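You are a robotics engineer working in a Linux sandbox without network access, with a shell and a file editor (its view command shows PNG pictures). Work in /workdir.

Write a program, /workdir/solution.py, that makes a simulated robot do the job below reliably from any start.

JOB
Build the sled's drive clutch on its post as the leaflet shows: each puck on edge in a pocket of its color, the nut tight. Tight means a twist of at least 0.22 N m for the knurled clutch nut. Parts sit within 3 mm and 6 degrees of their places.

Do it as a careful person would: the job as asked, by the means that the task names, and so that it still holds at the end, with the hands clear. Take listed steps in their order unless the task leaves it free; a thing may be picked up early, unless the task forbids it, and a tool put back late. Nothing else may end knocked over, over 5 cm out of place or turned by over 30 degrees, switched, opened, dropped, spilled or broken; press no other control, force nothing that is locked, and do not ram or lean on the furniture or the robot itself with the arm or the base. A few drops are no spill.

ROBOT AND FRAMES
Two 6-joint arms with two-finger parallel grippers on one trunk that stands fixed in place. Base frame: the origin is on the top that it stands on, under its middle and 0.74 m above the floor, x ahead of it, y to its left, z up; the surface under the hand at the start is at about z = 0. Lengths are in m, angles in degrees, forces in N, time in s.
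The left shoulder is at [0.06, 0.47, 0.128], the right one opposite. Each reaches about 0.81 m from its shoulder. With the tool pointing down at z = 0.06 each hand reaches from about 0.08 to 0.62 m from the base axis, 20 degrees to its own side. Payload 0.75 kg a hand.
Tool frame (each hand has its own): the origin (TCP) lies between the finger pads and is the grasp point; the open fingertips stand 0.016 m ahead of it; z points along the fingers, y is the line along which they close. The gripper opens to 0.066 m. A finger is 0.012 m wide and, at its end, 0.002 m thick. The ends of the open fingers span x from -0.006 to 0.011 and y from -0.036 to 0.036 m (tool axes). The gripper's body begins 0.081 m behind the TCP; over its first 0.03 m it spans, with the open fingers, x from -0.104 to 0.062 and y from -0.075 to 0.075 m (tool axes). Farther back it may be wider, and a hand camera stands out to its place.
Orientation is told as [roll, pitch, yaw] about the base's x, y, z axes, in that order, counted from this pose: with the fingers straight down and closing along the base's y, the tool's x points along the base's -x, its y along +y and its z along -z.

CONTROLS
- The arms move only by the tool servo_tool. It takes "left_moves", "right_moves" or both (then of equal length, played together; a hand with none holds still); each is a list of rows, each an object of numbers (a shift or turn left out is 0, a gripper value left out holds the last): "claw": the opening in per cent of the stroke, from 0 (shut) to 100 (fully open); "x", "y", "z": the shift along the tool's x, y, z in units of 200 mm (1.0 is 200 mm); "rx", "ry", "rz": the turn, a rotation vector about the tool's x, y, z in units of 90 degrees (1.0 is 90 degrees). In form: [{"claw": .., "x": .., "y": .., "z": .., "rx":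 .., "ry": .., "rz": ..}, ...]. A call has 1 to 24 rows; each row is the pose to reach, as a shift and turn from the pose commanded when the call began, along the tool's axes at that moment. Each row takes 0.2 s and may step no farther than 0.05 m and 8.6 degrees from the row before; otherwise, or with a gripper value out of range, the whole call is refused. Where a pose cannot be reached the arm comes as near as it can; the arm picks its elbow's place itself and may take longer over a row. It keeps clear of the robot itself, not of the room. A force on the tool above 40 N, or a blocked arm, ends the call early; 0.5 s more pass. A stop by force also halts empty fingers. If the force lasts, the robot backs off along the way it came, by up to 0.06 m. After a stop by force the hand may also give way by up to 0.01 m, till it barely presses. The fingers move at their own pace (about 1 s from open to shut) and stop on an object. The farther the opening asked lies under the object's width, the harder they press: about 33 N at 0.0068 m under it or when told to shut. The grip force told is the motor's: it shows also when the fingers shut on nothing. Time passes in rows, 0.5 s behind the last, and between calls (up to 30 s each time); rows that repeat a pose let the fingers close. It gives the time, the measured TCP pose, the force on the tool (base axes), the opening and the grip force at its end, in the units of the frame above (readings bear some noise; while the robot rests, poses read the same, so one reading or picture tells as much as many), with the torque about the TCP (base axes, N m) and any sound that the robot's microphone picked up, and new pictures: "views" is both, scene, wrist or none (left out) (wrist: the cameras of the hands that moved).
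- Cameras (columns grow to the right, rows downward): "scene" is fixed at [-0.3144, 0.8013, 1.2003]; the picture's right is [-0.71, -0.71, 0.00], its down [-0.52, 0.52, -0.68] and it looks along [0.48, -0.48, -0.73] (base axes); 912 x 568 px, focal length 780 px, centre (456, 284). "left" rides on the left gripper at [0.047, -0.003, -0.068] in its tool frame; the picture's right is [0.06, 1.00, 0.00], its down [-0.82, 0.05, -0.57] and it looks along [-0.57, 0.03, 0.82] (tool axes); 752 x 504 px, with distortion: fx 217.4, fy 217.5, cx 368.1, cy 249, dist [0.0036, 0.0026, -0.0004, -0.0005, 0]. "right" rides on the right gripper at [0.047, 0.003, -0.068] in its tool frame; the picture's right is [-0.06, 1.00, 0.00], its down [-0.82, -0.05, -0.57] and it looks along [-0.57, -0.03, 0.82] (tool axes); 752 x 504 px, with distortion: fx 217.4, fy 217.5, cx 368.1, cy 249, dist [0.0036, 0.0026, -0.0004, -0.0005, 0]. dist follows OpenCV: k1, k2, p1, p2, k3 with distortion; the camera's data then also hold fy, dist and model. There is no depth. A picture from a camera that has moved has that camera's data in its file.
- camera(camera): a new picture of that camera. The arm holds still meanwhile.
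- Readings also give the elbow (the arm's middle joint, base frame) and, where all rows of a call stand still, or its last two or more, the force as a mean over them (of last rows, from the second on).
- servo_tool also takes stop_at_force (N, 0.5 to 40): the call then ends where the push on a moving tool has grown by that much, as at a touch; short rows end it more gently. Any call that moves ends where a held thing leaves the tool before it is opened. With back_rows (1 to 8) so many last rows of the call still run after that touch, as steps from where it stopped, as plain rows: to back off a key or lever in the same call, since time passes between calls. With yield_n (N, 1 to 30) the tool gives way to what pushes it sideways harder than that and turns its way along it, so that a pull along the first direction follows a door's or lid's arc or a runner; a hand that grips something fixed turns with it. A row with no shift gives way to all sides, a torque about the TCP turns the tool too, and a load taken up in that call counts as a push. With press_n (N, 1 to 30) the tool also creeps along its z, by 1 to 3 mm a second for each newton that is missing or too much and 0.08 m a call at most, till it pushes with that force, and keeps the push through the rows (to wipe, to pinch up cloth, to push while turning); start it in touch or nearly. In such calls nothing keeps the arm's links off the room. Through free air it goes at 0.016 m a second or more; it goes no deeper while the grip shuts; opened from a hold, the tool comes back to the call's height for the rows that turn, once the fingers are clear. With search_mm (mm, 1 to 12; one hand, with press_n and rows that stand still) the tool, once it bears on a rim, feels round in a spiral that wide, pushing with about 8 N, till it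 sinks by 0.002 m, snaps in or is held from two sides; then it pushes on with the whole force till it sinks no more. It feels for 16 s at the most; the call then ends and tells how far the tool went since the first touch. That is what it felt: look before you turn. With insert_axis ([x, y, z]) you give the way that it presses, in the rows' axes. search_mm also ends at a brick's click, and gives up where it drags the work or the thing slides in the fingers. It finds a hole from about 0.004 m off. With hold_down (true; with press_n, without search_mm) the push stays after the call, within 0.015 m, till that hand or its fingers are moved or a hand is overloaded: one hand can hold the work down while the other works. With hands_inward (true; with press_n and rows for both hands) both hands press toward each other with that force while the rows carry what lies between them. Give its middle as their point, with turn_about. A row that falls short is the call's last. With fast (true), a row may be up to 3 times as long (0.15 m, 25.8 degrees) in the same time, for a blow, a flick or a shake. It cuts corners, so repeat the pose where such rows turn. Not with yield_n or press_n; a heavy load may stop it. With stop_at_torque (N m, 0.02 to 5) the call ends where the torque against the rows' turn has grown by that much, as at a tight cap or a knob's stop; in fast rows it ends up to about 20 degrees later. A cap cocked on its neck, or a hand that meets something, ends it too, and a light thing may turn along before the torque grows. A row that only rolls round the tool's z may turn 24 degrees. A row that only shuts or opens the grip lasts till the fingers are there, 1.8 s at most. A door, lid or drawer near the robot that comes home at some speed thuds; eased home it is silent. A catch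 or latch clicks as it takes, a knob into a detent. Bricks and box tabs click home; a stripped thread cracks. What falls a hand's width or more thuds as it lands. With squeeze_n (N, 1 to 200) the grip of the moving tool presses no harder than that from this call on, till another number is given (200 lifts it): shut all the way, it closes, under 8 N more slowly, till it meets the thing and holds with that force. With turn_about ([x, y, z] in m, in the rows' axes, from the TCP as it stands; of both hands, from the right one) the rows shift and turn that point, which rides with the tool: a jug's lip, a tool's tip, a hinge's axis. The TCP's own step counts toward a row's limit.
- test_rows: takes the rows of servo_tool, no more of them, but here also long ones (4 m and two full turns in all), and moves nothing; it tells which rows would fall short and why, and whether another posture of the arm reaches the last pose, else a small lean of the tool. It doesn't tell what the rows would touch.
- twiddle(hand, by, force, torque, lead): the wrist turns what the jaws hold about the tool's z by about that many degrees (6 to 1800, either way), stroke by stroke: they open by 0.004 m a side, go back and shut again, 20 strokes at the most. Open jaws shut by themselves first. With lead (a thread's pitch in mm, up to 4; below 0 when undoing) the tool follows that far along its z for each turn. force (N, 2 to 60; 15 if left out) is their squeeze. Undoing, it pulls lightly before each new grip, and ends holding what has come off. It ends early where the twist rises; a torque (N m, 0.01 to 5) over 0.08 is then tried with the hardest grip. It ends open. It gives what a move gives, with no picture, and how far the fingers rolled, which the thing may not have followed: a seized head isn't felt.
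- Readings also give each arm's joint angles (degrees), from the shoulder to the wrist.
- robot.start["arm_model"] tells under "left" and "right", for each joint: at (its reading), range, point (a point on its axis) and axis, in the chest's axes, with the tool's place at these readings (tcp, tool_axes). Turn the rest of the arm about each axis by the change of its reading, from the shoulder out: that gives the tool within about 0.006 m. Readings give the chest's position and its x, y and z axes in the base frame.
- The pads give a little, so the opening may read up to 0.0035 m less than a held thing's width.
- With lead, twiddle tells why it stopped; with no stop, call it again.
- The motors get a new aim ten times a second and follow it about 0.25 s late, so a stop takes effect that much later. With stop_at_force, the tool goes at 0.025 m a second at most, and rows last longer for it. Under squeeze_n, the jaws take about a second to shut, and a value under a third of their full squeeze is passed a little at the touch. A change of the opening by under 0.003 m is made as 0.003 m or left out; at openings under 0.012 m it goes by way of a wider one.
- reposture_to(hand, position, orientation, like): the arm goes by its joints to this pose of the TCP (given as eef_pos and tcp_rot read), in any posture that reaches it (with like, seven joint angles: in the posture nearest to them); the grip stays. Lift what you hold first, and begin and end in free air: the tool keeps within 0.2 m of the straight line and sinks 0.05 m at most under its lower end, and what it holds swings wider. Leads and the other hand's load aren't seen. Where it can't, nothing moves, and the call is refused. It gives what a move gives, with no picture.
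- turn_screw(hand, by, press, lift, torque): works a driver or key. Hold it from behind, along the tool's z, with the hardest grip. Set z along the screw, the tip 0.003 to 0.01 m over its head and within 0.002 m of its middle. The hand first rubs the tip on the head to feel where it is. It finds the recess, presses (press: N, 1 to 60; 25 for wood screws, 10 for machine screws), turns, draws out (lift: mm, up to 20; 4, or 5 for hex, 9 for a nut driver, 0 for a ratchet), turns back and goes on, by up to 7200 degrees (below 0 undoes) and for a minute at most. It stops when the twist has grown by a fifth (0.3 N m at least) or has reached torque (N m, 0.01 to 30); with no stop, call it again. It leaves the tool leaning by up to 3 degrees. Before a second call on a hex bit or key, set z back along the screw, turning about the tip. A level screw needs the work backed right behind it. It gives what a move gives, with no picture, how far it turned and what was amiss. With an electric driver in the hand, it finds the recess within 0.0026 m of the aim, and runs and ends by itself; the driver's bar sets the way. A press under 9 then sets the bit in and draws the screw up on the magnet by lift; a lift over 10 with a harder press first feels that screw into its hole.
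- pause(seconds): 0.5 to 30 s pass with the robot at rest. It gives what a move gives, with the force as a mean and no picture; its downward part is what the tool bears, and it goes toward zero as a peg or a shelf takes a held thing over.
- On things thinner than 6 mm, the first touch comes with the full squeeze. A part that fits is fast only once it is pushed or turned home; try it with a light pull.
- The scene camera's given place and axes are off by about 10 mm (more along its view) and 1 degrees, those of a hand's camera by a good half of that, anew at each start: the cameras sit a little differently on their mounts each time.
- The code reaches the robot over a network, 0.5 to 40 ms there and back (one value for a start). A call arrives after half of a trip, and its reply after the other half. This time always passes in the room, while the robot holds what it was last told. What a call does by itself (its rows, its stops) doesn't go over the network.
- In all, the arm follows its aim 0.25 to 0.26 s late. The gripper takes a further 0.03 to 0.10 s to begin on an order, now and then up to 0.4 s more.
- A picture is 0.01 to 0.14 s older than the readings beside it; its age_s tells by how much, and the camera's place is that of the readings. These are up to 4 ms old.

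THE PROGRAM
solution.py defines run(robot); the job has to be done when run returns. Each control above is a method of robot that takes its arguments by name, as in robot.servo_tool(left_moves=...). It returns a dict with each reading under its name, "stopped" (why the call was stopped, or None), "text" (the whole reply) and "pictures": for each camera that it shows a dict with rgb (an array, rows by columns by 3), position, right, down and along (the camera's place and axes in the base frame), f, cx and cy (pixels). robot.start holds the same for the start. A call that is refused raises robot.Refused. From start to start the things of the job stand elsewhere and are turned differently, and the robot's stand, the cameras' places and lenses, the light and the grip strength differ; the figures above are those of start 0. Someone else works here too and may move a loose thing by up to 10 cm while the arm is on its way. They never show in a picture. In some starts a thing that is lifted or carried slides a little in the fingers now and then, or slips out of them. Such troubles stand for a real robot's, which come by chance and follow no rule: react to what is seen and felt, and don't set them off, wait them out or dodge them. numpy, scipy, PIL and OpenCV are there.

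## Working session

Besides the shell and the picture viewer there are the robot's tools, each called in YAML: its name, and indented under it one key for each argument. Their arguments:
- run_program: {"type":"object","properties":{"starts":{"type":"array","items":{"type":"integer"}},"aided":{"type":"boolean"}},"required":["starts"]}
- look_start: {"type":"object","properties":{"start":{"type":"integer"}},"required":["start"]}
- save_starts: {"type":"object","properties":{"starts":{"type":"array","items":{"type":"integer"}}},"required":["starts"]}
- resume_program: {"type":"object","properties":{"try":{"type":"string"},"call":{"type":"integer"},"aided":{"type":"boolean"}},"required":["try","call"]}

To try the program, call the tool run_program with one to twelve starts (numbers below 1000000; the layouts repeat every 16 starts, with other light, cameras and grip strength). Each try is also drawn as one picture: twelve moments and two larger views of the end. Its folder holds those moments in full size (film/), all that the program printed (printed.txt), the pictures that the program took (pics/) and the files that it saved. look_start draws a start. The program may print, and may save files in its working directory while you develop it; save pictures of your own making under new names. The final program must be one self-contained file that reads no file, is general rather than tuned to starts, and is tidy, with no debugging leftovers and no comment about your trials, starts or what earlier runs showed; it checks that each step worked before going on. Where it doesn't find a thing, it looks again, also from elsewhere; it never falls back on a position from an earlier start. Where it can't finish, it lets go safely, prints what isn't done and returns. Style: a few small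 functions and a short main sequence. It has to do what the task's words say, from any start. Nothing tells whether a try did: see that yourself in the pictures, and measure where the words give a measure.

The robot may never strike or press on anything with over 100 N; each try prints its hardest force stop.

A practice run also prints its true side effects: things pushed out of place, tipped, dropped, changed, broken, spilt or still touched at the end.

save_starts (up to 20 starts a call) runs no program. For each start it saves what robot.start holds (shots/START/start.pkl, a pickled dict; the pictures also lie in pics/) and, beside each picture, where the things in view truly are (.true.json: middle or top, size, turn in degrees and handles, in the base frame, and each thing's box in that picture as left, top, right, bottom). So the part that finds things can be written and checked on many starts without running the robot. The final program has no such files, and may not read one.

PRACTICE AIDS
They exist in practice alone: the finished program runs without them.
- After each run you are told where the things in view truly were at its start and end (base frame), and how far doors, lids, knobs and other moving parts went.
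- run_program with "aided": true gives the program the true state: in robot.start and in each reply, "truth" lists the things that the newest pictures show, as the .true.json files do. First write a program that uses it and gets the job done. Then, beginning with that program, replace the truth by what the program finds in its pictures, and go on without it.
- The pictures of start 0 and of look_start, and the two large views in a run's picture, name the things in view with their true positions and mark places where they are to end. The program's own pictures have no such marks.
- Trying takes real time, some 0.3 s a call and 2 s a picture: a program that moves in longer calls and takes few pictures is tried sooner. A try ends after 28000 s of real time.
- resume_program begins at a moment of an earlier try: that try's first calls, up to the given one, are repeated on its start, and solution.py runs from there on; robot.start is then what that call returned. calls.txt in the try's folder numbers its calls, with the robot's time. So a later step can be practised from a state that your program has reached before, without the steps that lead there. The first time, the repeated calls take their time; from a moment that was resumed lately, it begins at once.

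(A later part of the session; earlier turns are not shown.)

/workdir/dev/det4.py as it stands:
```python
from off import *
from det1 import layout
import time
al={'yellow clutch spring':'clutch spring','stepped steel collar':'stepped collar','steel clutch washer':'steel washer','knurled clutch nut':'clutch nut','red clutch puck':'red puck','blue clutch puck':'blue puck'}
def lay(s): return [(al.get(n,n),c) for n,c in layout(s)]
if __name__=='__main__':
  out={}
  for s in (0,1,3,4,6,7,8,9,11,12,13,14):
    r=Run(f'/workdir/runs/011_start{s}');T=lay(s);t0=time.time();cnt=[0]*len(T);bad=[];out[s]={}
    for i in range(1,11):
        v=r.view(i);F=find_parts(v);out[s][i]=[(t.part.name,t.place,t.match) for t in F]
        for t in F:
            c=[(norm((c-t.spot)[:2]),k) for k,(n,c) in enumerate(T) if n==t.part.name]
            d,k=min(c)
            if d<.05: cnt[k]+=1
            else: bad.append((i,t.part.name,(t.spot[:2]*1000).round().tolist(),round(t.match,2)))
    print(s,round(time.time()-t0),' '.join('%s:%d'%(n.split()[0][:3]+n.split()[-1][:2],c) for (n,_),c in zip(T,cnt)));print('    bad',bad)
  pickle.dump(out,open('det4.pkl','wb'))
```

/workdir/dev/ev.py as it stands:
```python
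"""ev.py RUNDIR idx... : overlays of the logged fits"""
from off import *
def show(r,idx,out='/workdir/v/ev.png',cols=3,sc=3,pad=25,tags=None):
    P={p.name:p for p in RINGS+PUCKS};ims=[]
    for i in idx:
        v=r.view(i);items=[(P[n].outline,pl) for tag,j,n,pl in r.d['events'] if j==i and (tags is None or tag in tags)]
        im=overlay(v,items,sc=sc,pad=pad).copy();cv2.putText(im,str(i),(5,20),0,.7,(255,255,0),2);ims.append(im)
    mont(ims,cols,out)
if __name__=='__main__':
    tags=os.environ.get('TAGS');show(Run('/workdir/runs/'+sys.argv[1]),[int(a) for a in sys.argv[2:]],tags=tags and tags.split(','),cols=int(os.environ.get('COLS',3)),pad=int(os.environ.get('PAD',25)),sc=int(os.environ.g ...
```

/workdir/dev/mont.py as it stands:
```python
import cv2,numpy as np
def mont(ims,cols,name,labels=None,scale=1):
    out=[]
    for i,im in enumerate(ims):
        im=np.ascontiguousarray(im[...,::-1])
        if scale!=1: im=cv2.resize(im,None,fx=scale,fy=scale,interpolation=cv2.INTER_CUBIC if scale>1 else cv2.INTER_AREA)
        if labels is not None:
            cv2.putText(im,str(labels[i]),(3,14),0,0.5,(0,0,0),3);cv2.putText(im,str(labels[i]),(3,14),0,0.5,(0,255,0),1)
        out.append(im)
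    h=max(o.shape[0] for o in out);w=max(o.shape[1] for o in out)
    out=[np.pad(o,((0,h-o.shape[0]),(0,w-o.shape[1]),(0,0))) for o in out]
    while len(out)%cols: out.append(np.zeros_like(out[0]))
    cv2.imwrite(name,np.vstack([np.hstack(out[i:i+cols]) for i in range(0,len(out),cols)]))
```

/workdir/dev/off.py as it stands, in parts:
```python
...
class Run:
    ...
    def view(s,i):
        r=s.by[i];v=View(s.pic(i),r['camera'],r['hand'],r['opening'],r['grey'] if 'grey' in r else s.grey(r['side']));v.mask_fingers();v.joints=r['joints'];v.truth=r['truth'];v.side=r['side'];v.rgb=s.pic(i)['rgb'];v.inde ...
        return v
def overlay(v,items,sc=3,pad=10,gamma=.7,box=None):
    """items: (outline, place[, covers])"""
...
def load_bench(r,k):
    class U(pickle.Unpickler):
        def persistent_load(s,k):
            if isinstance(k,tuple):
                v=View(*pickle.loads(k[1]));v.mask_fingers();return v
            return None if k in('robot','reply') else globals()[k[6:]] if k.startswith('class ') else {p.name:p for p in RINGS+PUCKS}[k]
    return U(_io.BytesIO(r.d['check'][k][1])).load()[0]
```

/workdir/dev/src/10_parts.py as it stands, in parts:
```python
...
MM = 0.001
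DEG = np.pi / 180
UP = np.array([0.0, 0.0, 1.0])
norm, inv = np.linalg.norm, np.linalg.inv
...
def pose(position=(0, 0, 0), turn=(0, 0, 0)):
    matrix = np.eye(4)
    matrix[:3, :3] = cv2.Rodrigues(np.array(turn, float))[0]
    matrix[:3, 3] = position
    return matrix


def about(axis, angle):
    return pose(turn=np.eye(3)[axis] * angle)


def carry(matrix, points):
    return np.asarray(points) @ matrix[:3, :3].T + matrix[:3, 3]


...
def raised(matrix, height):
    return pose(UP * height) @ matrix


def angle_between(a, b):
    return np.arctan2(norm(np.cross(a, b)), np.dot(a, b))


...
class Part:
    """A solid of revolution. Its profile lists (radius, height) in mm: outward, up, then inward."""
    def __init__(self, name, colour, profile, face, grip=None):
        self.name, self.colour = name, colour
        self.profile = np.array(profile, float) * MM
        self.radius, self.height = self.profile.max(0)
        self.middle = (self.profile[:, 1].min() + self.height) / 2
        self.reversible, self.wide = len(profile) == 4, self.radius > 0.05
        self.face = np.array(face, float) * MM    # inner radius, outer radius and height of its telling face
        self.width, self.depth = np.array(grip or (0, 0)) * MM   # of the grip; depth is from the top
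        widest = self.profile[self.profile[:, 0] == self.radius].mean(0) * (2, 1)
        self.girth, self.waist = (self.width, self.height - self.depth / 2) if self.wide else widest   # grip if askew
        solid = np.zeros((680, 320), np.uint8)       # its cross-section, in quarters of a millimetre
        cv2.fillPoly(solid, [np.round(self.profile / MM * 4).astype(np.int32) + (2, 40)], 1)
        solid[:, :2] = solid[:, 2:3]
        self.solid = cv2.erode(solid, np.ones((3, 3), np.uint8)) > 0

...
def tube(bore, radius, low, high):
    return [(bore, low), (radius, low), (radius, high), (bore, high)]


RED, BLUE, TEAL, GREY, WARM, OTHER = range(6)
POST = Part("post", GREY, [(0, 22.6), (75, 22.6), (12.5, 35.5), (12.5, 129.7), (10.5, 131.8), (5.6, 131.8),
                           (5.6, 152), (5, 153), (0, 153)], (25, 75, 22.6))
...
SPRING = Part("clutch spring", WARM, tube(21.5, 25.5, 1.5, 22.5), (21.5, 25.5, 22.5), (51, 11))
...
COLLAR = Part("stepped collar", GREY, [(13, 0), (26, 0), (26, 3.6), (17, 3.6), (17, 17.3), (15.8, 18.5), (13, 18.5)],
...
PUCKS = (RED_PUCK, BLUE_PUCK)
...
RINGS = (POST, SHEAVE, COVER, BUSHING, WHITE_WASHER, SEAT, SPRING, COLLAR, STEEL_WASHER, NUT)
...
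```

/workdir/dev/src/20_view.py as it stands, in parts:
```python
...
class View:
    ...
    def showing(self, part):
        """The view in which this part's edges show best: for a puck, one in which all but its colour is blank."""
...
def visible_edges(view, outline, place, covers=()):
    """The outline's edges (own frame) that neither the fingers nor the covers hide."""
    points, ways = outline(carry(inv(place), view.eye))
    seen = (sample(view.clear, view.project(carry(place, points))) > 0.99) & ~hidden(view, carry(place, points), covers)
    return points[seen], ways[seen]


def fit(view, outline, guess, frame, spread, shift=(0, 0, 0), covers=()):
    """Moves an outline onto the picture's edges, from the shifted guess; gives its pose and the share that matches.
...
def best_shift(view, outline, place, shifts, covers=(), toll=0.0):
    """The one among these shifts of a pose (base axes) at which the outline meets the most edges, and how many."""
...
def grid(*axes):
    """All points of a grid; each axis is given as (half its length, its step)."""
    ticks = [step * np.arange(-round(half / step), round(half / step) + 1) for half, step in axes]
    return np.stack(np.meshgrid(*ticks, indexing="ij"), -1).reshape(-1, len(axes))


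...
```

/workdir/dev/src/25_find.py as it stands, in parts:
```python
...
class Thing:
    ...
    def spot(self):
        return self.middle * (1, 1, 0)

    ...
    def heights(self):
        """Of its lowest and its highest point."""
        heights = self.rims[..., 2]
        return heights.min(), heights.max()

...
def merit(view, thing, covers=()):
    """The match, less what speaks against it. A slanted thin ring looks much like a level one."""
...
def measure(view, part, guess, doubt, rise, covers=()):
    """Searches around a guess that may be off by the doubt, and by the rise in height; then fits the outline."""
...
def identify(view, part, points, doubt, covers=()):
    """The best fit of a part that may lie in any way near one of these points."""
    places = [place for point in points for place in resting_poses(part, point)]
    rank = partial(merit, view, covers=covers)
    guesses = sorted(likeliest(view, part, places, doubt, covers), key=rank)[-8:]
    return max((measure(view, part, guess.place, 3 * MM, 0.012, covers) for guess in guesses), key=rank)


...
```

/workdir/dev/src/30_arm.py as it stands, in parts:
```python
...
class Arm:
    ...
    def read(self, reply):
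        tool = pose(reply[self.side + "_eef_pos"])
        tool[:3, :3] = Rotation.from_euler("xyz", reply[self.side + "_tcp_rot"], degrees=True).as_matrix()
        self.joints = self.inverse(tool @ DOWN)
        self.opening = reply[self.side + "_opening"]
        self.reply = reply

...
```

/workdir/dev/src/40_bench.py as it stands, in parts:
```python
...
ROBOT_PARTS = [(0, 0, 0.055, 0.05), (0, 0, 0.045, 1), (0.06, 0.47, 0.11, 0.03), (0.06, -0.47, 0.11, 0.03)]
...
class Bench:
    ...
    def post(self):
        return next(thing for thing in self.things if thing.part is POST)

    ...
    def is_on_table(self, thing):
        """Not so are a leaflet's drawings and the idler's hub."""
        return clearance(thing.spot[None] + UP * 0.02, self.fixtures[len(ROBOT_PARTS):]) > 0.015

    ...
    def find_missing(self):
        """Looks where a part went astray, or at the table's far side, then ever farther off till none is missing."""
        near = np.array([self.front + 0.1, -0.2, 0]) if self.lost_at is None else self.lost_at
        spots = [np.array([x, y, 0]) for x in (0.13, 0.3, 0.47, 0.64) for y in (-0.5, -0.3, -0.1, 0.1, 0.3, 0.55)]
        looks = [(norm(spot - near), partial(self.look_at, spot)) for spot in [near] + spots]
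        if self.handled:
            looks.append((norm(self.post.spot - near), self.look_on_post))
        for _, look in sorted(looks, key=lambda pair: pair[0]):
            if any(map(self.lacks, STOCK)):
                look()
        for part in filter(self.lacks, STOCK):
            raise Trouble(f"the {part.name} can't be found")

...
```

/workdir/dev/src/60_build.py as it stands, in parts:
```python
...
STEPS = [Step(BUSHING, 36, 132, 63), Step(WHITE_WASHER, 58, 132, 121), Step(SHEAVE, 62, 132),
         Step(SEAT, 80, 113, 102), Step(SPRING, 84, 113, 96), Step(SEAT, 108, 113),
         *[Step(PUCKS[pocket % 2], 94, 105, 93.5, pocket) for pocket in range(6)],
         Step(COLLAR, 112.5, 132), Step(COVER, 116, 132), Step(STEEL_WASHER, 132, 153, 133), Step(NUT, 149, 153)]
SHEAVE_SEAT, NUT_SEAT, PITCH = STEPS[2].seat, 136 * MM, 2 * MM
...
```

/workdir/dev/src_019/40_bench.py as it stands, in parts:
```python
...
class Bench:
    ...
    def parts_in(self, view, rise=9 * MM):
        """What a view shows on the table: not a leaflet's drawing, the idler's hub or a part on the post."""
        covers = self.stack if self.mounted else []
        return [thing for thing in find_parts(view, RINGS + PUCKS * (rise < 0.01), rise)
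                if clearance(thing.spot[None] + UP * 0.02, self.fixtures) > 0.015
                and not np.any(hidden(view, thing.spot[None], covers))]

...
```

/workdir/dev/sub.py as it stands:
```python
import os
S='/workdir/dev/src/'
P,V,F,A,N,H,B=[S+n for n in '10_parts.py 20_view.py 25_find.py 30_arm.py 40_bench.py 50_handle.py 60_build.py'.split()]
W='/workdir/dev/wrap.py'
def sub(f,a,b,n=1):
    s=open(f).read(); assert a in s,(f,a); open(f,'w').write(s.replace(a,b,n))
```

```bash
cd /workdir/dev; cat > t1.py <<'E'
from sub import *
sub(N,"self.fixtures[len(ROBOT_PARTS):]) > 0.015","self.fixtures) > 0.015")
sub(N,'''        looks = [(norm(spot - near), partial(self.look_at, spot)) for spot in [near] + spots]''','''        spots += [near, np.array([0.04, 0.17, 0]), np.array([0.04, -0.17, 0])]
        looks = [(norm(spot - near), partial(self.look_at, spot)) for spot in spots]''')
E
python t1.py; cat > pk3.py <<'E'
from off import *
P={p.name:p for p in RINGS+PUCKS}
out=[]
for d in sorted(glob.glob('/workdir/runs/039_*')+glob.glob('/workdir/runs/032_*')):
    r=Run(d);ev=r.d['events'];row=[]
    for k,(tag,i,n,pl) in enumerate(ev):
        if tag=='seated' and 'puck' in n and ev[k-1][0]=='stack':
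            v=r.view(i);post=ev[k-1][3];post=pose(carry(post,UP*.12)-UP*.12)@about(2,np.arctan2(post[1,0],post[0,0]))
            step=min(STEPS[6:12],key=lambda s:norm(carry(post,s.place[:3,3])-pl[:3,3]));rank=STEPS.index(step)
            covers=[(POST,post)]+[(s.part,post@s.place) for s in STEPS[:rank]];seat=post@step.place;o=[]
            for sp,vv in ((3,v),(10,v),(10,v.showing(step.part))):
                p,m=fit(vv,step.part.outline,seat,pose(seat[:3,3]),[2*MM,2*MM,.5*MM]+[sp*DEG]*3,covers=covers)
                o.append('%d/%2d'%(angle_between(p[:3,2],seat[:3,2])/DEG,m*100))
            row.append(' '.join(o))
    print(d[-9:],' | '.join(row),flush=True)
E
python pk3.py
```

```text
_start101 1/49 3/51 3/28 | 0/44 0/44 1/31 | 2/45 0/38 5/35 | 6/43 7/42 6/24 | 1/54 1/55 5/35 | 8/38 9/42 3/35 | 3/48 3/48 6/33
_start102 0/52 0/52 3/38 | 1/59 4/63 0/33 | 0/59 0/55 2/26 | 0/49 0/51 1/31 | 0/57 0/56 1/45 | 1/41 9/44 5/41
_start103 0/56 0/56 1/44 | 0/53 1/53 4/26 | 0/52 1/52 5/24 | 0/59 2/59 3/33 | 2/49 2/49 3/33 | 1/44 1/43 5/48
_start108 0/62 1/62 2/32 | 2/52 4/54 2/35 | 1/46 6/37 2/43 | 1/56 1/57 3/31 | 2/50 3/47 1/54 | 10/48 11/49 2/23 | 2/45 3/47 7/43
_start111 6/53 6/49 7/36 | 5/55 6/54 0/32 | 6/38 6/39 11/30 | 3/50 3/50 6/45 | 6/48 7/51 5/23 | 3/54 3/54 5/29 | 2/43 8/48 2/37
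2_start96 0/54 0/55 0/40 | 6/43 7/54 1/25 | 3/54 7/61 3/35 | 1/53 1/52 1/37 | 0/51 0/51 1/39 | 0/55 0/54 1/40
2_start97 0/50 0/50 1/38 | 3/49 4/47 3/32 | 1/54 2/54 1/39 | 0/50 0/50 1/37 | 1/55 1/55 7/45 | 0/44 0/44 7/20
2_start99 1/53 1/54 1/43 | 2/47 8/55 1/36 | 0/57 0/57 0/49 | 0/54 0/54 1/46 | 0/47 0/47 6/50 | 1/61 1/60 0/30
_start100 2/65 3/66 3/39 | 2/48 5/51 0/33 | 2/51 2/54 1/41 | 2/55 2/55 2/29 | 1/52 1/52 15/38 | 6/52 7/52 5/55
_start106 0/41 2/51 2/36 | 1/56 1/55 6/22 | 1/46 1/46 6/30 | 1/58 1/58 3/25 | 1/51 2/50 1/43 | 4/50 4/55 3/30
_start107 2/53 5/56 3/24 | 1/49 2/49 4/41 | 4/51 4/49 11/33 | 3/53 4/55 3/30 | 1/52 1/52 2/27 | 4/42 4/40 0/27
_start109 1/60 1/60 10/42 | 1/54 1/49 2/31 | 1/60 1/59 4/39 | 1/36 3/45 3/33 | 0/55 0/54 4/24
_start110 4/61 6/57 7/47 | 0/54 0/53 3/24 | 3/34 4/35 4/25 | 1/38 1/40 7/41 | 5/53 5/53 3/31 | 2/43 6/45 1/27 | 2/56 4/55 6/44 | 0/42 4/43 1/35
start2050 2/50 3/49 4/47 | 5/42 5/42 13/28 | 5/47 9/58 2/49 | 1/50 6/49 1/29 | 9/43 10/42 7/32 | 0/42 0/42 5/42 | 7/55 8/56 2/23
start2053 1/48 4/47 3/40 | 5/25 9/24 5/32 | 3/39 4/39 2/22 | 4/32 7/34 4/11 | 9/28 10/28 5/48 | 3/40 4/41 1/18 | 8/48 9/48 1/29 | 1/54 11/63 2/28 | 0/60 2/58 3/36 | 0/61 0/61 3/31
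9_start98 2/53 2/52 6/51 | 3/47 7/46 10/30 | 0/47 1/48 2/30 | 1/61 2/61 4/23 | 7/50 7/51 11/23 | 1/56 1/63 1/28
```

```bash
cd /workdir/dev; cat > t1.py <<'E'
from off import *
r=Run('/workdir/runs/039_start106');b=load_bench(r,10);v=r.view(68)
t=max((t for t in b.things if t.part is RED_PUCK),key=lambda t:t.spot[1]);print(t.middle*1000)
s=measure(v,t.part,t.place,.02,.012,b.stack);o=identify(v,t.part,[t.spot,t.spot+UP*t.heights[0]],.02,b.stack)
for x in (s,o): print(x.middle*1000,x.place[:3,2],x.match,merit(v,x,b.stack))
a=overlay(v,[(t.part.outline,s.place),(t.part.outline,o.place)],sc=5,pad=30)
w=v.showing(t.part);w.rgb=np.clip(w.image,0,255)
c=overlay(w,[(t.part.outline,s.place),(t.part.outline,o.place)],sc=5,pad=30)
cv2.imwrite('/workdir/v/t.png',np.hstack([a,c])[...,::-1])
E
python t1.py
```

```text
[ 262.04 -113.37    7.74]
[ 259.69 -105.5    18.94] [-0.02 -0.    1.  ] 0.20473578435801565 0.20473578435801565
[ 259.1  -110.87   17.33] [-0.02  0.88  0.47] 0.5001888025769073 0.5001888025769073
```

View /workdir/v/t.png

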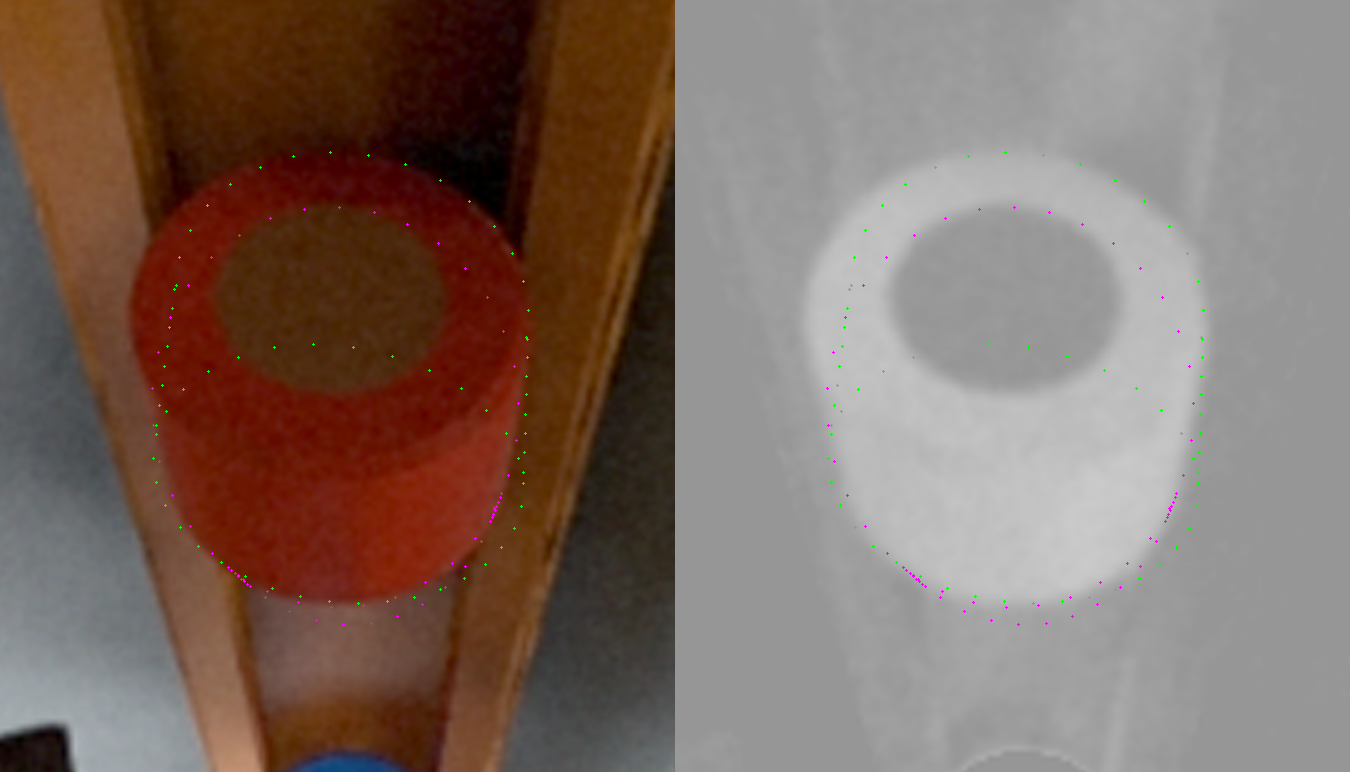

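```bash
cd /workdir/dev; cat > pk4.py <<'E'
from off import *
P={p.name:p for p in RINGS+PUCKS}
import itertools
old={p:p.profile.copy() for p in PUCKS}
def setp(r):
    for p in PUCKS: p.profile=old[p] if not r else np.array([(0,-8),(r,-8),(14,-8),(14,8),(r,8),(0,8)])*MM
res={}
for d in sorted(glob.glob('/workdir/runs/039_*')):
    r=Run(d);ev=r.d['events']
    for k,(tag,i,n,pl) in enumerate(ev):
        if tag=='seen' and 'puck' in n and pl[2,3]<.03 and abs(pl[2,2])<.1:
            v=r.view(i)
            for rad in (0,7.7,8.1,8.5):
                setp(rad);s=measure(v,P[n],pose((.003,-.004,0))@pl,.02,.012);res.setdefault(rad,[]).append((s.match,(s.place-pl)[2,3]*1000,norm((s.place-pl)[:2,3])*1000,abs(s.place[2,2])/DEG))
for rad,x in res.items(): x=np.array(x);print(rad,len(x),np.median(x,0),np.percentile(x,5,0),np.percentile(x,95,0))
r=Run('/workdir/runs/039_start106');b=load_bench(r,10);v=r.view(68);setp(8.1)
t=max((t for t in b.things if t.part is RED_PUCK),key=lambda t:t.spot[1]);print(t.middle*1000)
s=measure(v,t.part,t.place,.02,.012,b.stack);o=identify(v,t.part,[t.spot,t.spot+UP*t.heights[0]],.02,b.stack)
for x in (s,o): print(x.middle*1000,x.place[:3,2],x.match,merit(v,x,b.stack))
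E
python pk4.py; cat det8.py
```

```text
0 76 [0.64 0.04 0.06 0.9 ] [ 0.52 -0.08  0.01  0.25] [0.74 0.27 0.18 2.39]
7.7 76 [0.68 0.11 0.09 0.96] [ 0.53 -0.12  0.02  0.21] [0.79 0.47 0.46 2.64]
8.1 76 [0.68 0.11 0.1  0.97] [ 0.54 -0.08  0.02  0.22] [0.79 0.52 0.43 2.59]
8.5 76 [0.68 0.13 0.11 0.98] [ 0.54 -0.1   0.02  0.21] [0.79 0.52 0.46 2.86]
[ 262.04 -113.37    7.74]
[258.43 -97.33   9.95] [ 0.03 -0.02  1.  ] 0.23692569671527997 0.23692569671527997
[ 258.8  -103.85   18.66] [ 0.    1.   -0.01] 0.45903650236642984 0.45903650236642984
from off import *
from det5 import arms_of
from det4 import lay
import time
def bench_of(s):
    r=Run(f'/workdir/runs/011_start{s}');b=Bench.__new__(Bench);A=arms_of(r)
    b.left,b.right=A[0][0],A[1][0];b.things=[];b.mounted=[];b.missed=[];b.fixtures=np.array(ROBOT_PARTS)
    for a,_ in A: a.find_mount=lambda p:None
    return b,dict(A)
if __name__=='__main__':
  for s in (0,1,3,4,6,7,8,9,11,12,13,14)[int(sys.argv[1])::2]:
    b,shots=bench_of(s);t0=time.time();b.take_stock(shots);T=lay(s);o=[]
    for n,c in T:
        d,m=min([(norm((c-t.spot)[:2]),t.match) for t in b.things if t.part.name==n]+[(9,0)])
        o.append('%s:%d/%.1f'%(n.split()[0][:3]+n.split()[-1][:2],d*1000,m)+'!!!!'*int(d>.025))
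    print(s,round(time.time()-t0),'front %.2f'%b.front,len(b.fixtures),' '.join(o),flush=True)
    pickle.dump(dict(fixtures=b.fixtures,wood=b.wood,front=b.front,things=[(t.part.name,t.place,t.match) for t in b.things],err=[b.left.error,b.right.error]),open(f'/tmp/bench{s}.pkl','wb'))
```

```bash
cd /workdir/dev; cat > t1.py <<'E'
from sub import *
sub(P,'''RED_PUCK = Part("red puck", RED, tube(0, 14, -8, 8), (5, 14, 8), (16, 12))
BLUE_PUCK = Part("blue puck", BLUE, tube(0, 14, -8, 8), (5, 14, 8), (16, 12))''','''PUCK_PROFILE = [(0, -8), (8, -8), (14, -8), (14, 8), (8, 8), (0, 8)]       # with the rims of its core
RED_PUCK = Part("red puck", RED, PUCK_PROFILE, (8, 14, 8), (16, 12))
BLUE_PUCK = Part("blue puck", BLUE, PUCK_PROFILE, (8, 14, 8), (16, 12))''')
sub(P,"self.reversible, self.wide = len(profile) == 4, self.radius > 0.05","self.reversible, self.wide = len(profile) == 4 or colour in (RED, BLUE), self.radius > 0.05")
E
python t1.py; sed -i 's/for sp,vv in ((3,v),(10,v),(10,v.showing(step.part)))/for sp,vv in ((3,v),(8,v))/' pk3.py; python pk3.py > /tmp/a.txt &  python det8.py 0 > /tmp/b.txt; python det8.py 1 >> /tmp/b.txt; wait; cat /tmp/a.txt; cut -c1-330 /tmp/b.txt
```

```text
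_start101 3/51 3/54 | 0/44 1/56 | 2/46 2/61 | 0/41 1/36 | 1/68 1/67 | 8/38 10/38 | 3/40 3/40
_start102 0/52 0/52 | 1/68 1/70 | 0/69 0/69 | 0/68 0/68 | 0/66 0/66 | 1/48 9/43
_start103 0/61 0/57 | 1/53 1/53 | 1/68 1/68 | 1/58 2/58 | 2/49 2/63 | 0/63 3/43
_start108 0/62 1/62 | 2/53 2/54 | 1/56 2/58 | 0/59 1/64 | 2/64 3/61 | 2/60 11/41 | 0/38 0/38
_start111 6/47 7/48 | 6/52 7/52 | 1/44 5/41 | 2/36 3/36 | 0/44 0/51 | 1/65 1/65 | 2/42 2/44
2_start96 0/61 0/61 | 0/52 0/62 | 4/53 7/53 | 2/60 2/61 | 0/60 0/59 | 0/67 0/67
2_start97 0/57 1/59 | 3/49 4/48 | 1/55 0/50 | 0/64 0/64 | 1/66 1/66 | 0/65 0/63
2_start99 1/66 1/68 | 1/45 8/55 | 0/68 0/68 | 0/66 0/66 | 0/61 0/61 | 1/63 1/61
_start100 2/74 3/75 | 2/49 4/49 | 1/61 1/62 | 1/66 1/66 | 2/65 2/65 | 6/46 8/46
_start106 1/52 2/64 | 1/57 1/57 | 1/50 2/56 | 0/57 0/58 | 1/51 2/50 | 4/57 3/64
_start107 1/61 1/58 | 0/48 2/49 | 3/47 5/40 | 3/53 4/50 | 1/52 3/52 | 3/41 2/50
_start109 1/70 1/70 | 1/57 2/57 | 1/63 1/65 | 1/36 3/47 | 0/43 0/42
_start110 4/61 7/51 | 0/54 0/53 | 1/41 2/53 | 0/43 1/43 | 5/40 7/42 | 2/42 4/59 | 1/55 2/58 | 0/42 1/46
start2050 1/50 3/50 | 1/42 5/45 | 4/49 4/50 | 1/50 5/47 | 8/38 10/36 | 3/52 4/51 | 7/49 8/49
start2053 1/48 3/47 | 5/21 6/15 | 4/33 5/35 | 4/50 4/50 | 9/20 10/20 | 3/32 4/32 | 2/57 9/40 | 1/55 4/64 | 0/60 0/58 | 0/70 0/70
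9_start98 2/66 2/66 | 1/51 3/50 | 1/46 1/53 | 1/61 2/62 | 7/45 8/44 | 1/64 1/66
0 34 front 0.53 1558 brobu:4/1.1 whiwa:2/1.6 slish:1/0.9 blase:4/0.6 blase:3/1.5 clusp:3/1.9 redpu:6/0.7 blupu:9/0.7 redpu:3/0.6 blupu:1/1.2 redpu:1/1.0 blupu:5/0.9 steco:4/1.4 cluco:5/1.4 stewa:4/1.5 clunu:2/1.6 pospo:1/0.8
3 32 front 0.55 1546 brobu:3/1.1 whiwa:6/1.4 slish:3/0.6 blase:5/0.6 blase:4/1.4 clusp:6/1.6 redpu:6/0.6 blupu:6/0.6 redpu:7/0.6 blupu:3/1.3 redpu:9/1.1 blupu:3/0.8 steco:0/1.1 cluco:8/0.4 stewa:3/1.6 clunu:4/1.6 pospo:4/0.6
6 35 front 0.44 1819 brobu:16/2.0 whiwa:16/1.6 slish:10/0.4 blase:12/0.5 blase:19/1.3 clusp:12/0.6 redpu:13/1.2 blupu:18/0.7 redpu:15/1.2 blupu:7/1.6 redpu:8/1.5 blupu:6/0.8 steco:14/1.0 cluco:12/0.9 stewa:10/1.9 clunu:5/1.6 pospo:14/0.8
8 34 front 0.55 1085 brobu:6/2.0 whiwa:9/1.6 slish:8/1.2 blase:5/0.9 blase:8/1.4 clusp:4/1.8 redpu:6/0.5 blupu:14/0.6 redpu:8/0.7 blupu:5/1.7 redpu:8/1.8 blupu:19/1.0 steco:8/0.6 cluco:10/1.0 stewa:10/2.0 clunu:3/0.9 pospo:6/1.2
11 39 front 0.44 1451 brobu:6/1.6 whiwa:9/1.0 slish:4/1.4 blase:12/1.6 blase:9/1.3 clusp:6/2.9 redpu:9/1.0 blupu:8/1.2 redpu:10/1.0 blupu:7/0.8 redpu:7/1.2 blupu:12/0.7 steco:6/0.8 cluco:7/1.7 stewa:12/2.2 clunu:6/1.7 pospo:5/0.9
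13 38 front 0.49 1664 brobu:4/0.6 whiwa:6/2.3 slish:3/0.9 blase:6/1.4 blase:7/1.7 clusp:5/1.2 redpu:10/1.8 blupu:1/0.9 redpu:3/1.7 blupu:5/0.6 redpu:3/0.7 blupu:4/0.7 steco:5/0.3 cluco:7/1.3 stewa:5/2.1 clunu:4/2.1 pospo:4/0.8
1 37 front 0.47 1754 brobu:16/1.1 whiwa:13/2.6 slish:9/1.1 blase:7/1.3 blase:7/1.3 clusp:12/2.6 redpu:19/1.2 blupu:16/1.0 redpu:14/2.2 blupu:11/0.6 redpu:12/0.7 blupu:19/0.5 steco:18/0.4 cluco:11/0.8 stewa:12/1.9 clunu:13/0.9 pospo:14/0.9
4 37 front 0.49 1967 brobu:3/1.2 whiwa:5/1.7 slish:3/1.3 blase:5/1.4 blase:5/1.2 clusp:7/2.4 redpu:7/0.7 blupu:6/1.3 redpu:8/1.4 blupu:8/1.0 redpu:6/1.9 blupu:8/0.7 steco:4/0.8 cluco:5/1.4 stewa:7/2.6 clunu:7/0.4 pospo:4/1.3
7 39 front 0.49 1653 brobu:8/2.1 whiwa:7/1.7 slish:9/0.4 blase:7/0.7 blase:7/1.3 clusp:6/1.8 redpu:7/1.0 blupu:8/0.9 redpu:7/0.8 blupu:8/1.2 redpu:9/0.7 blupu:12/1.4 steco:10/1.1 cluco:12/0.9 stewa:10/2.1 clunu:11/2.4 pospo:7/0.9
9 37 front 0.44 1363 brobu:10/1.1 whiwa:7/2.5 slish:6/0.5 blase:12/1.5 blase:10/1.0 clusp:8/1.2 redpu:9/1.7 blupu:7/1.3 redpu:15/1.9 blupu:8/0.6 redpu:7/1.1 blupu:5/0.5 steco:8/0.5 cluco:7/1.7 stewa:11/2.3 clunu:7/1.1 pospo:8/0.9
12 36 front 0.53 1895 brobu:4/2.1 whiwa:5/1.8 slish:3/1.4 blase:5/0.8 blase:5/1.4 clusp:7/1.7 redpu:7/1.0 blupu:2/1.4 redpu:9/1.7 blupu:1/0.6 redpu:2/0.8 blupu:4/0.6 steco:9000/0.0!!!! cluco:7/0.9 stewa:3/2.0 clunu:1/2.7 pospo:3/0.5
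14 35 front 0.53 2002 brobu:6/1.7 whiwa:7/1.6 slish:5/0.4 blase:7/1.0 blase:7/1.4 clusp:5/1.6 redpu:2/0.6 blupu:10/0.7 redpu:10/0.5 blupu:7/1.5 redpu:6/1.3 blupu:7/0.9 steco:10/1.1 cluco:9/1.4 stewa:5/1.6 clunu:10/1.9 pospo:8/0.8
```

```bash
cd /workdir/dev; python - <<'E'
s=open('pk3.py').read()
s=s.replace("for sp,vv in ((3,v),(8,v))","for sp,vv in ((3,v),)").replace("p,m=fit(vv,step.part.outline,seat,pose(seat[:3,3]),[2*MM,2*MM,.5*MM]+[sp*DEG]*3,covers=covers)",
"p,m=fit(vv,step.part.outline,seat,pose(seat[:3,3]),[2*MM,2*MM,.5*MM]+[sp*DEG]*3,best_shift(vv,step.part.outline,seat,grid((3*MM,.6*MM),(3*MM,.6*MM),(0,1)),covers)[0],covers=covers)")
s=s.replace("o.append('%d/%2d'%(angle_between(p[:3,2],seat[:3,2])/DEG,m*100))","o.append('%d/%2d/%.1f'%(angle_between(p[:3,2],seat[:3,2])/DEG,m*100,norm((p-seat)[:3,3])*1000))")
open('pk5.py','w').write(s)
E
python pk5.py; python ev.py 039_start2053 58 59 60 54 66; 
```

```text
_start101 1/50/2.0 | 1/63/1.4 | 4/67/3.3 | 1/46/1.7 | 1/67/1.8 | 2/64/1.6 | 0/49/2.1
_start102 7/40/2.0 | 2/72/3.6 | 0/69/0.6 | 0/68/1.6 | 0/67/1.5 | 1/68/3.1
_start103 0/67/1.3 | 0/53/1.5 | 2/76/3.6 | 1/58/1.8 | 2/52/1.6 | 5/58/3.6
_start108 0/62/1.4 | 2/69/1.3 | 4/47/2.6 | 1/74/1.6 | 2/66/1.7 | 1/59/2.7 | 2/38/1.7
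_start111 2/67/3.4 | 3/71/3.4 | 3/31/1.9 | 2/40/3.9 | 2/47/2.4 | 1/48/2.1 | 5/43/2.3
2_start96 2/64/3.6 | 1/59/4.7 | 0/61/1.1 | 2/60/1.6 | 0/59/2.3 | 0/62/1.6
2_start97 2/70/3.9 | 1/65/1.7 | 1/58/1.7 | 0/64/1.0 | 1/66/1.7 | 0/62/2.6
2_start99 2/49/1.8 | 0/61/1.2 | 0/68/1.6 | 0/66/1.7 | 0/56/1.0 | 1/76/3.8
_start100 2/72/3.8 | 2/60/1.1 | 1/61/2.0 | 1/66/1.4 | 2/65/1.9 | 7/48/1.7
_start106 2/64/1.9 | 1/57/1.9 | 4/42/2.0 | 1/58/1.7 | 1/51/2.0 | 2/70/3.1
_start107 1/58/3.8 | 1/46/2.0 | 3/48/1.8 | 3/52/2.5 | 0/50/1.8 | 3/45/1.3
_start109 1/70/2.0 | 2/48/2.2 | 0/60/1.7 | 1/36/1.4 | 0/42/0.7
_start110 3/43/3.4 | 3/77/3.8 | 0/53/4.6 | 7/48/3.8 | 3/41/2.0 | 1/65/1.9 | 3/74/3.5 | 1/64/1.6
start2050 4/70/3.8 | 4/30/2.0 | 3/30/1.7 | 5/72/3.8 | 4/40/3.1 | 3/35/2.2 | 4/70/3.7
start2053 0/68/1.6 | 4/53/4.7 | 1/50/4.8 | 3/67/2.4 | 5/34/4.2 | 0/45/4.6 | 2/63/3.5 | 0/50/1.3 | 0/60/1.2 | 0/70/1.6
9_start98 2/66/2.0 | 2/56/1.6 | 2/50/4.1 | 2/70/3.9 | 0/38/2.8 | 0/59/1.0
```

View /workdir/v/ev.png

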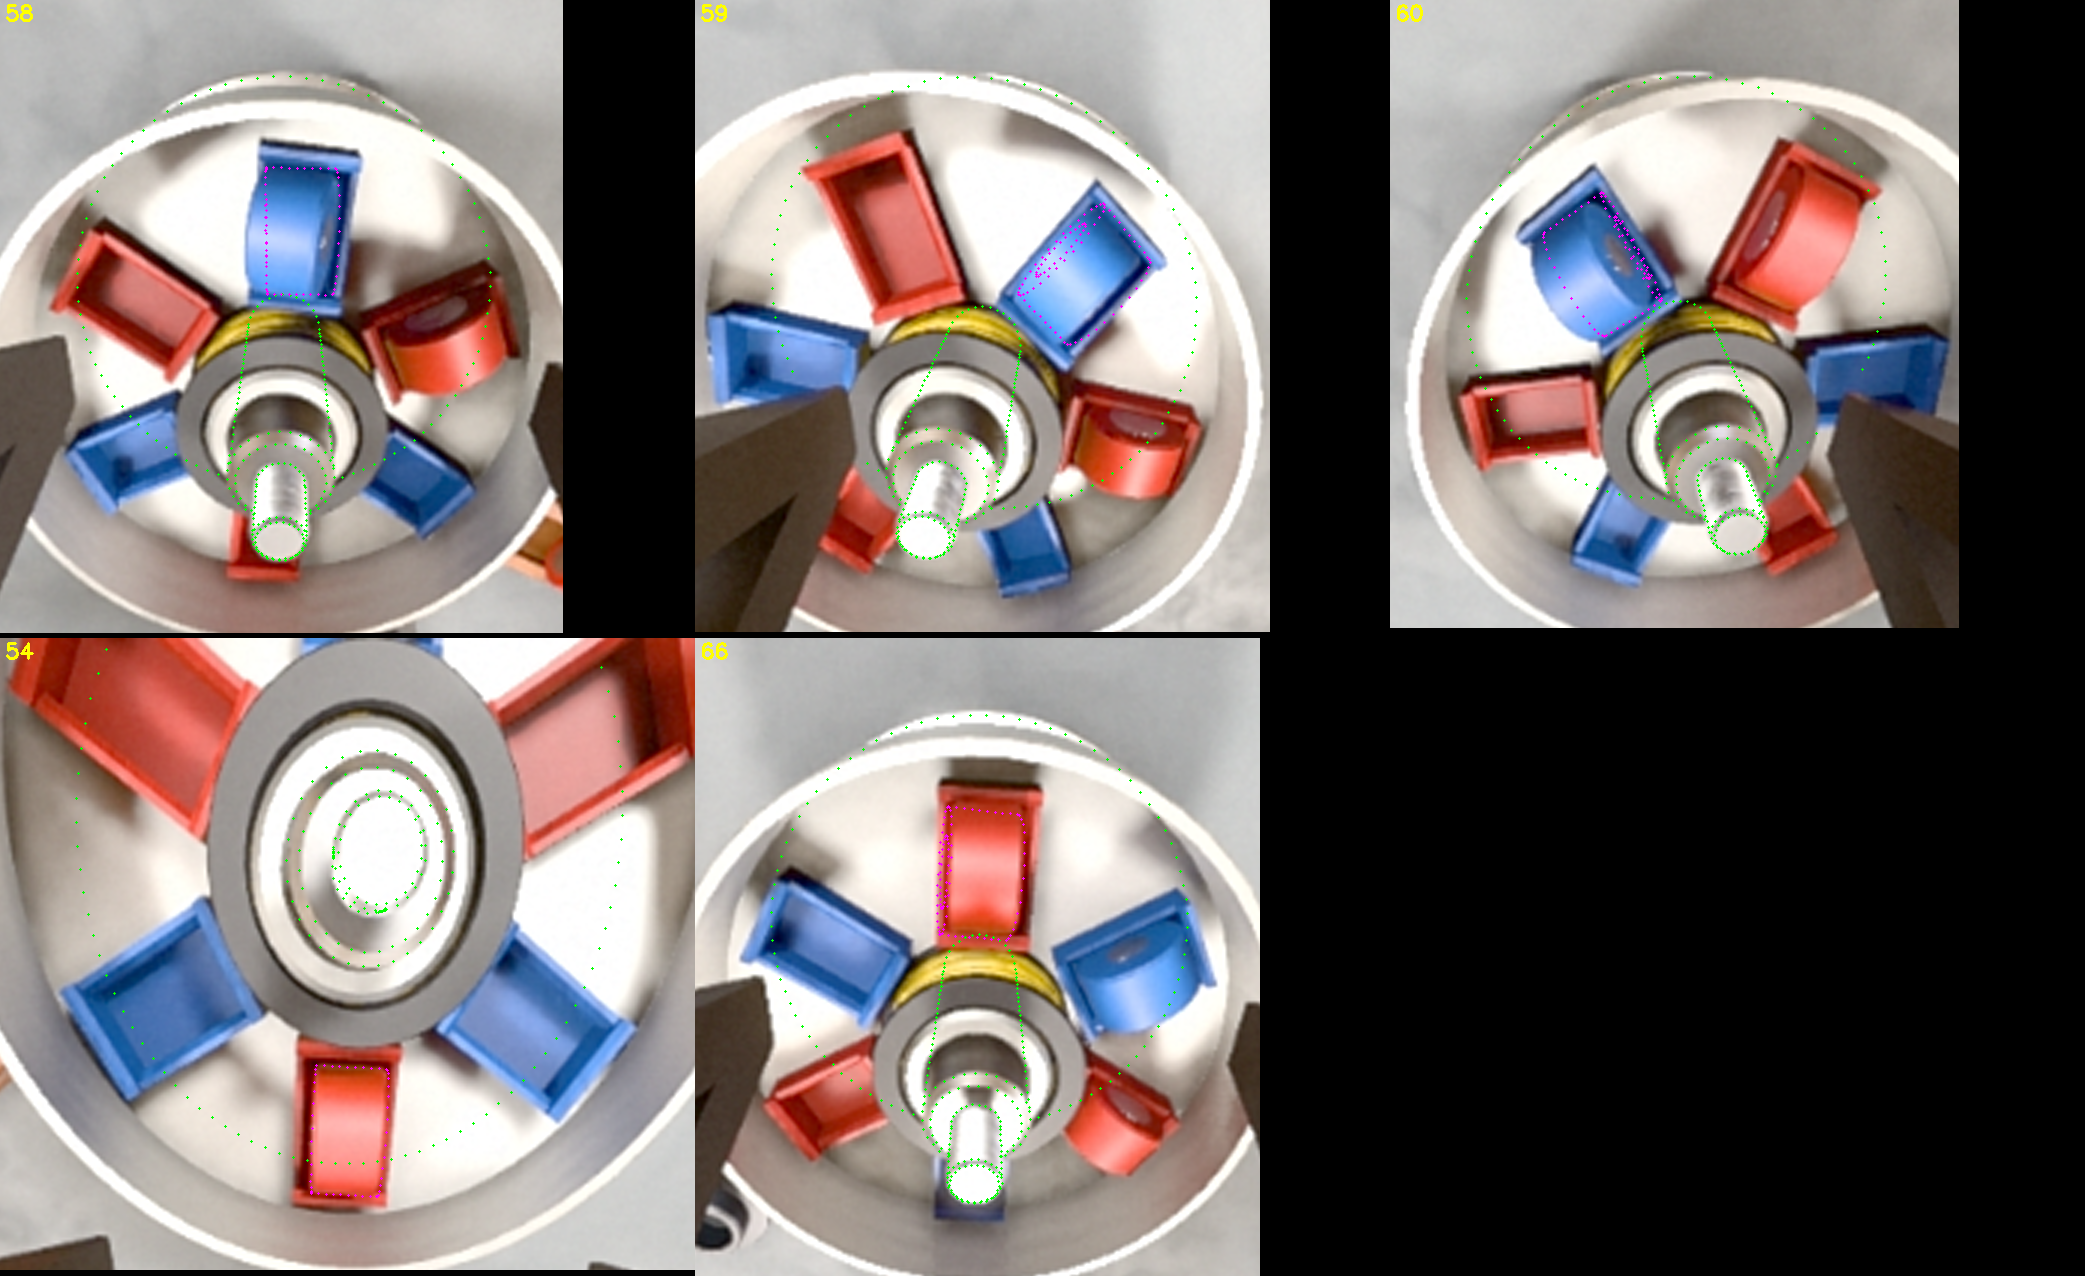

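```bash
cd /workdir/dev; cat > pk6.py <<'E'
from off import *
P={p.name:p for p in RINGS+PUCKS}
WALLS=Part('walls',GREY,tube(29,66,17,27.5),(0,0,0))
for d in sorted(glob.glob('/workdir/runs/039_*')+glob.glob('/workdir/runs/032_*'))[int(sys.argv[1])::2]:
    r=Run(d);ev=r.d['events'];row=[]
    for k,(tag,i,n,pl) in enumerate(ev):
        if tag=='seated' and 'puck' in n and ev[k-1][0]=='stack':
            v=r.view(i);post=ev[k-1][3];post=pose(carry(post,UP*.12)-UP*.12)@about(2,np.arctan2(post[1,0],post[0,0]))
            step=min(STEPS[6:12],key=lambda s:norm(carry(post,s.place[:3,3])-pl[:3,3]));rank=STEPS.index(step)
            covers=[(POST,post)]+[(s.part,post@s.place) for s in STEPS[:rank]]+[(WALLS,raised(post,SHEAVE_SEAT))];seat=post@step.place;o=[]
            for tip in (0,13,-13):
                g=raised(seat@about(0,tip*DEG)@pose((0,0,0)),abs(tip)/13*2*MM)@pose((0,0,tip/13*1.3*MM))
                sh=best_shift(v,step.part.outline,g,grid((1.5*MM,.5*MM),(0,1),(1.5*MM,.5*MM))@seat[:3,:3].T,covers)[0]
                p,m=fit(v,step.part.outline,g,pose(seat[:3,3]),[2*MM,2*MM,.5*MM]+[2*DEG]*3,sh,covers=covers)
                o.append((m,np.arcsin(p[2,2])/DEG,norm((p-seat)[:3,3])*1000))
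            row.append('%d(%d,%.0f) %d'%(o[0][0]*100,o[0][1],o[0][2],max(o[1][0],o[2][0])*100)+'!'*(max(o[1][0],o[2][0])>o[0][0]))
    print(d[-9:],' | '.join(row),flush=True)
E
python pk6.py 0 > /tmp/a.txt & python pk6.py 1; wait; cat /tmp/a.txt
```

```text
_start102 54(0,1) 67! | 67(-2,4) 63 | 61(0,1) 59 | 61(0,2) 58 | 62(0,1) 56 | 52(1,2) 53!
_start108 62(0,1) 59 | 64(1,1) 63 | 46(0,3) 39 | 68(0,2) 60 | 42(1,3) 57! | 44(2,2) 62! | 58(-5,2) 71!
2_start96 61(0,2) 63! | 61(-1,3) 60 | 61(0,2) 49 | 57(0,2) 43 | 56(0,2) 39 | 61(0,3) 51
2_start99 52(0,2) 56! | 55(0,1) 49 | 63(0,2) 57 | 62(0,2) 44 | 56(0,1) 40 | 60(0,1) 67!
_start106 56(1,2) 58! | 56(0,2) 62! | 43(0,1) 58! | 58(0,2) 59! | 51(0,2) 61! | 57(-2,3) 66!
_start109 66(0,2) 61 | 46(0,2) 46 | 60(0,2) 66! | 43(0,1) 62! | 53(4,2) 62!
start2050 64(-3,4) 47 | 45(0,2) 55! | 47(3,2) 54! | 53(0,2) 63! | 59(-1,3) 37 | 52(-2,2) 44 | 66(-3,3) 58
9_start98 59(0,2) 30 | 53(0,2) 37 | 48(0,2) 64! | 57(0,2) 65! | 42(0,3) 37 | 59(0,1) 62!
_start101 48(0,2) 60! | 59(1,1) 55 | 44(0,3) 48! | 49(0,2) 54! | 30(-1,2) 55! | 62(-1,2) 40 | 41(-3,2) 49!
_start103 62(0,1) 48 | 54(0,2) 63! | 33(-6,3) 59! | 59(0,2) 57 | 50(-1,2) 61! | 48(0,2) 57!
_start111 50(0,2) 61! | 52(0,3) 57! | 45(-1,3) 42 | 50(4,2) 55! | 47(1,2) 40 | 50(0,2) 58! | 42(0,2) 54!
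2_start97 51(0,2) 53! | 63(0,2) 57 | 51(0,2) 43 | 58(0,1) 46 | 62(0,2) 41 | 57(0,3) 47
_start100 58(0,2) 57 | 58(0,1) 54 | 58(0,2) 53 | 59(0,1) 59 | 59(-1,2) 58 | 44(0,1) 51!
_start107 68(-3,3) 61 | 59(0,2) 59! | 47(-2,2) 48! | 51(1,2) 55! | 51(0,2) 60! | 38(2,1) 53!
_start110 59(0,3) 64! | 71(-3,4) 63 | 48(0,4) 36 | 41(1,0) 61! | 45(-4,3) 52! | 43(1,1) 57! | 55(0,2) 54 | 51(0,2) 38
start2053 64(0,2) 63 | 34(-1,4) 46! | 61(5,3) 72! | 59(-3,2) 46 | 31(-1,4) 46! | 57(5,3) 73! | 36(-4,2) 55! | 50(0,1) 60! | 60(0,1) 67! | 68(0,2) 40
```

```bash
cd /workdir/dev; cat > pk7.py <<'E'
from off import *
P={p.name:p for p in RINGS+PUCKS}
E=[];G=[]
for d in sorted(glob.glob('/workdir/runs/039_*')+glob.glob('/workdir/runs/032_*'))[int(sys.argv[1])::2]:
    r=Run(d);ev=r.d['events'];row=[]
    for k,(tag,i,n,pl) in enumerate(ev):
        if tag=='seated' and ('puck' in n or ('seat' in n and pl[2,3]>.1)) and ev[k-1][0]=='stack':
            v=r.view(i);post=ev[k-1][3];post=pose(carry(post,UP*.12)-UP*.12)@about(2,np.arctan2(post[1,0],post[0,0]))
            rank=5 if 'seat' in n else STEPS.index(min(STEPS[6:12],key=lambda s:norm(carry(post,s.place[:3,3])-pl[:3,3])))
            covers=[(POST,post)]+[(s.part,post@s.place) for s in STEPS[:6]]
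            for j in range(6,12):
                step=STEPS[j];seat=post@step.place
                p,m=fit(v,step.part.outline,seat,pose(seat[:3,3]),[2*MM,2*MM,.5*MM]+[3*DEG]*3,covers=covers)
                ok=norm((p - seat)[:3, 3]) < 3.5 * MM and angle_between(p[:3, 2], seat[:3, 2]) < 9 * DEG
                side=abs(np.cos(angle_between(seat[:3,2],seat[:3,3]-v.eye)))
                n_=len(visible_edges(v,step.part.outline,seat,covers)[0])
                (E if j>rank else G).append((m*ok,side,n_,norm(seat[:3,3]-v.eye),j==rank))
pickle.dump((E,G),open('/tmp/pk7_%s.pkl'%sys.argv[1],'wb'))
E
python pk7.py 0 & python pk7.py 1; wait; python - <<'E'
import pickle,numpy as np
np.set_printoptions(precision=2,suppress=True)
E,G=[np.vstack([pickle.load(open(f'/tmp/pk7_{k}.pkl','rb'))[j] for k in (0,1)]) for j in (0,1)]
for lo,hi in ((0,.1),(.1,.25),(.25,.4),(.4,.7)):
    for nm,X in (('empty',E),('full',G)):
        x=X[(X[:,1]>=lo)&(X[:,1]<hi)&(X[:,2]>50)];print(lo,nm,len(x),np.percentile(x[:,0],[5,25,50,75,95,100]) if len(x) else '')
E
```

```text
0 empty 46 [0.   0.37 0.55 0.66 0.75 0.81]
0 full 123 [0.42 0.51 0.58 0.65 0.76 0.83]
0.1 empty 69 [0.33 0.37 0.41 0.45 0.55 0.67]
0.1 full 15 [0.33 0.39 0.44 0.48 0.57 0.69]
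0.25 empty 105 [0.28 0.3  0.33 0.36 0.42 0.48]
0.25 full 85 [0.41 0.5  0.53 0.58 0.65 0.71]
0.4 empty 88 [0.25 0.28 0.31 0.34 0.37 0.42]
0.4 full 79 [0.37 0.46 0.5  0.55 0.65 0.69]
```

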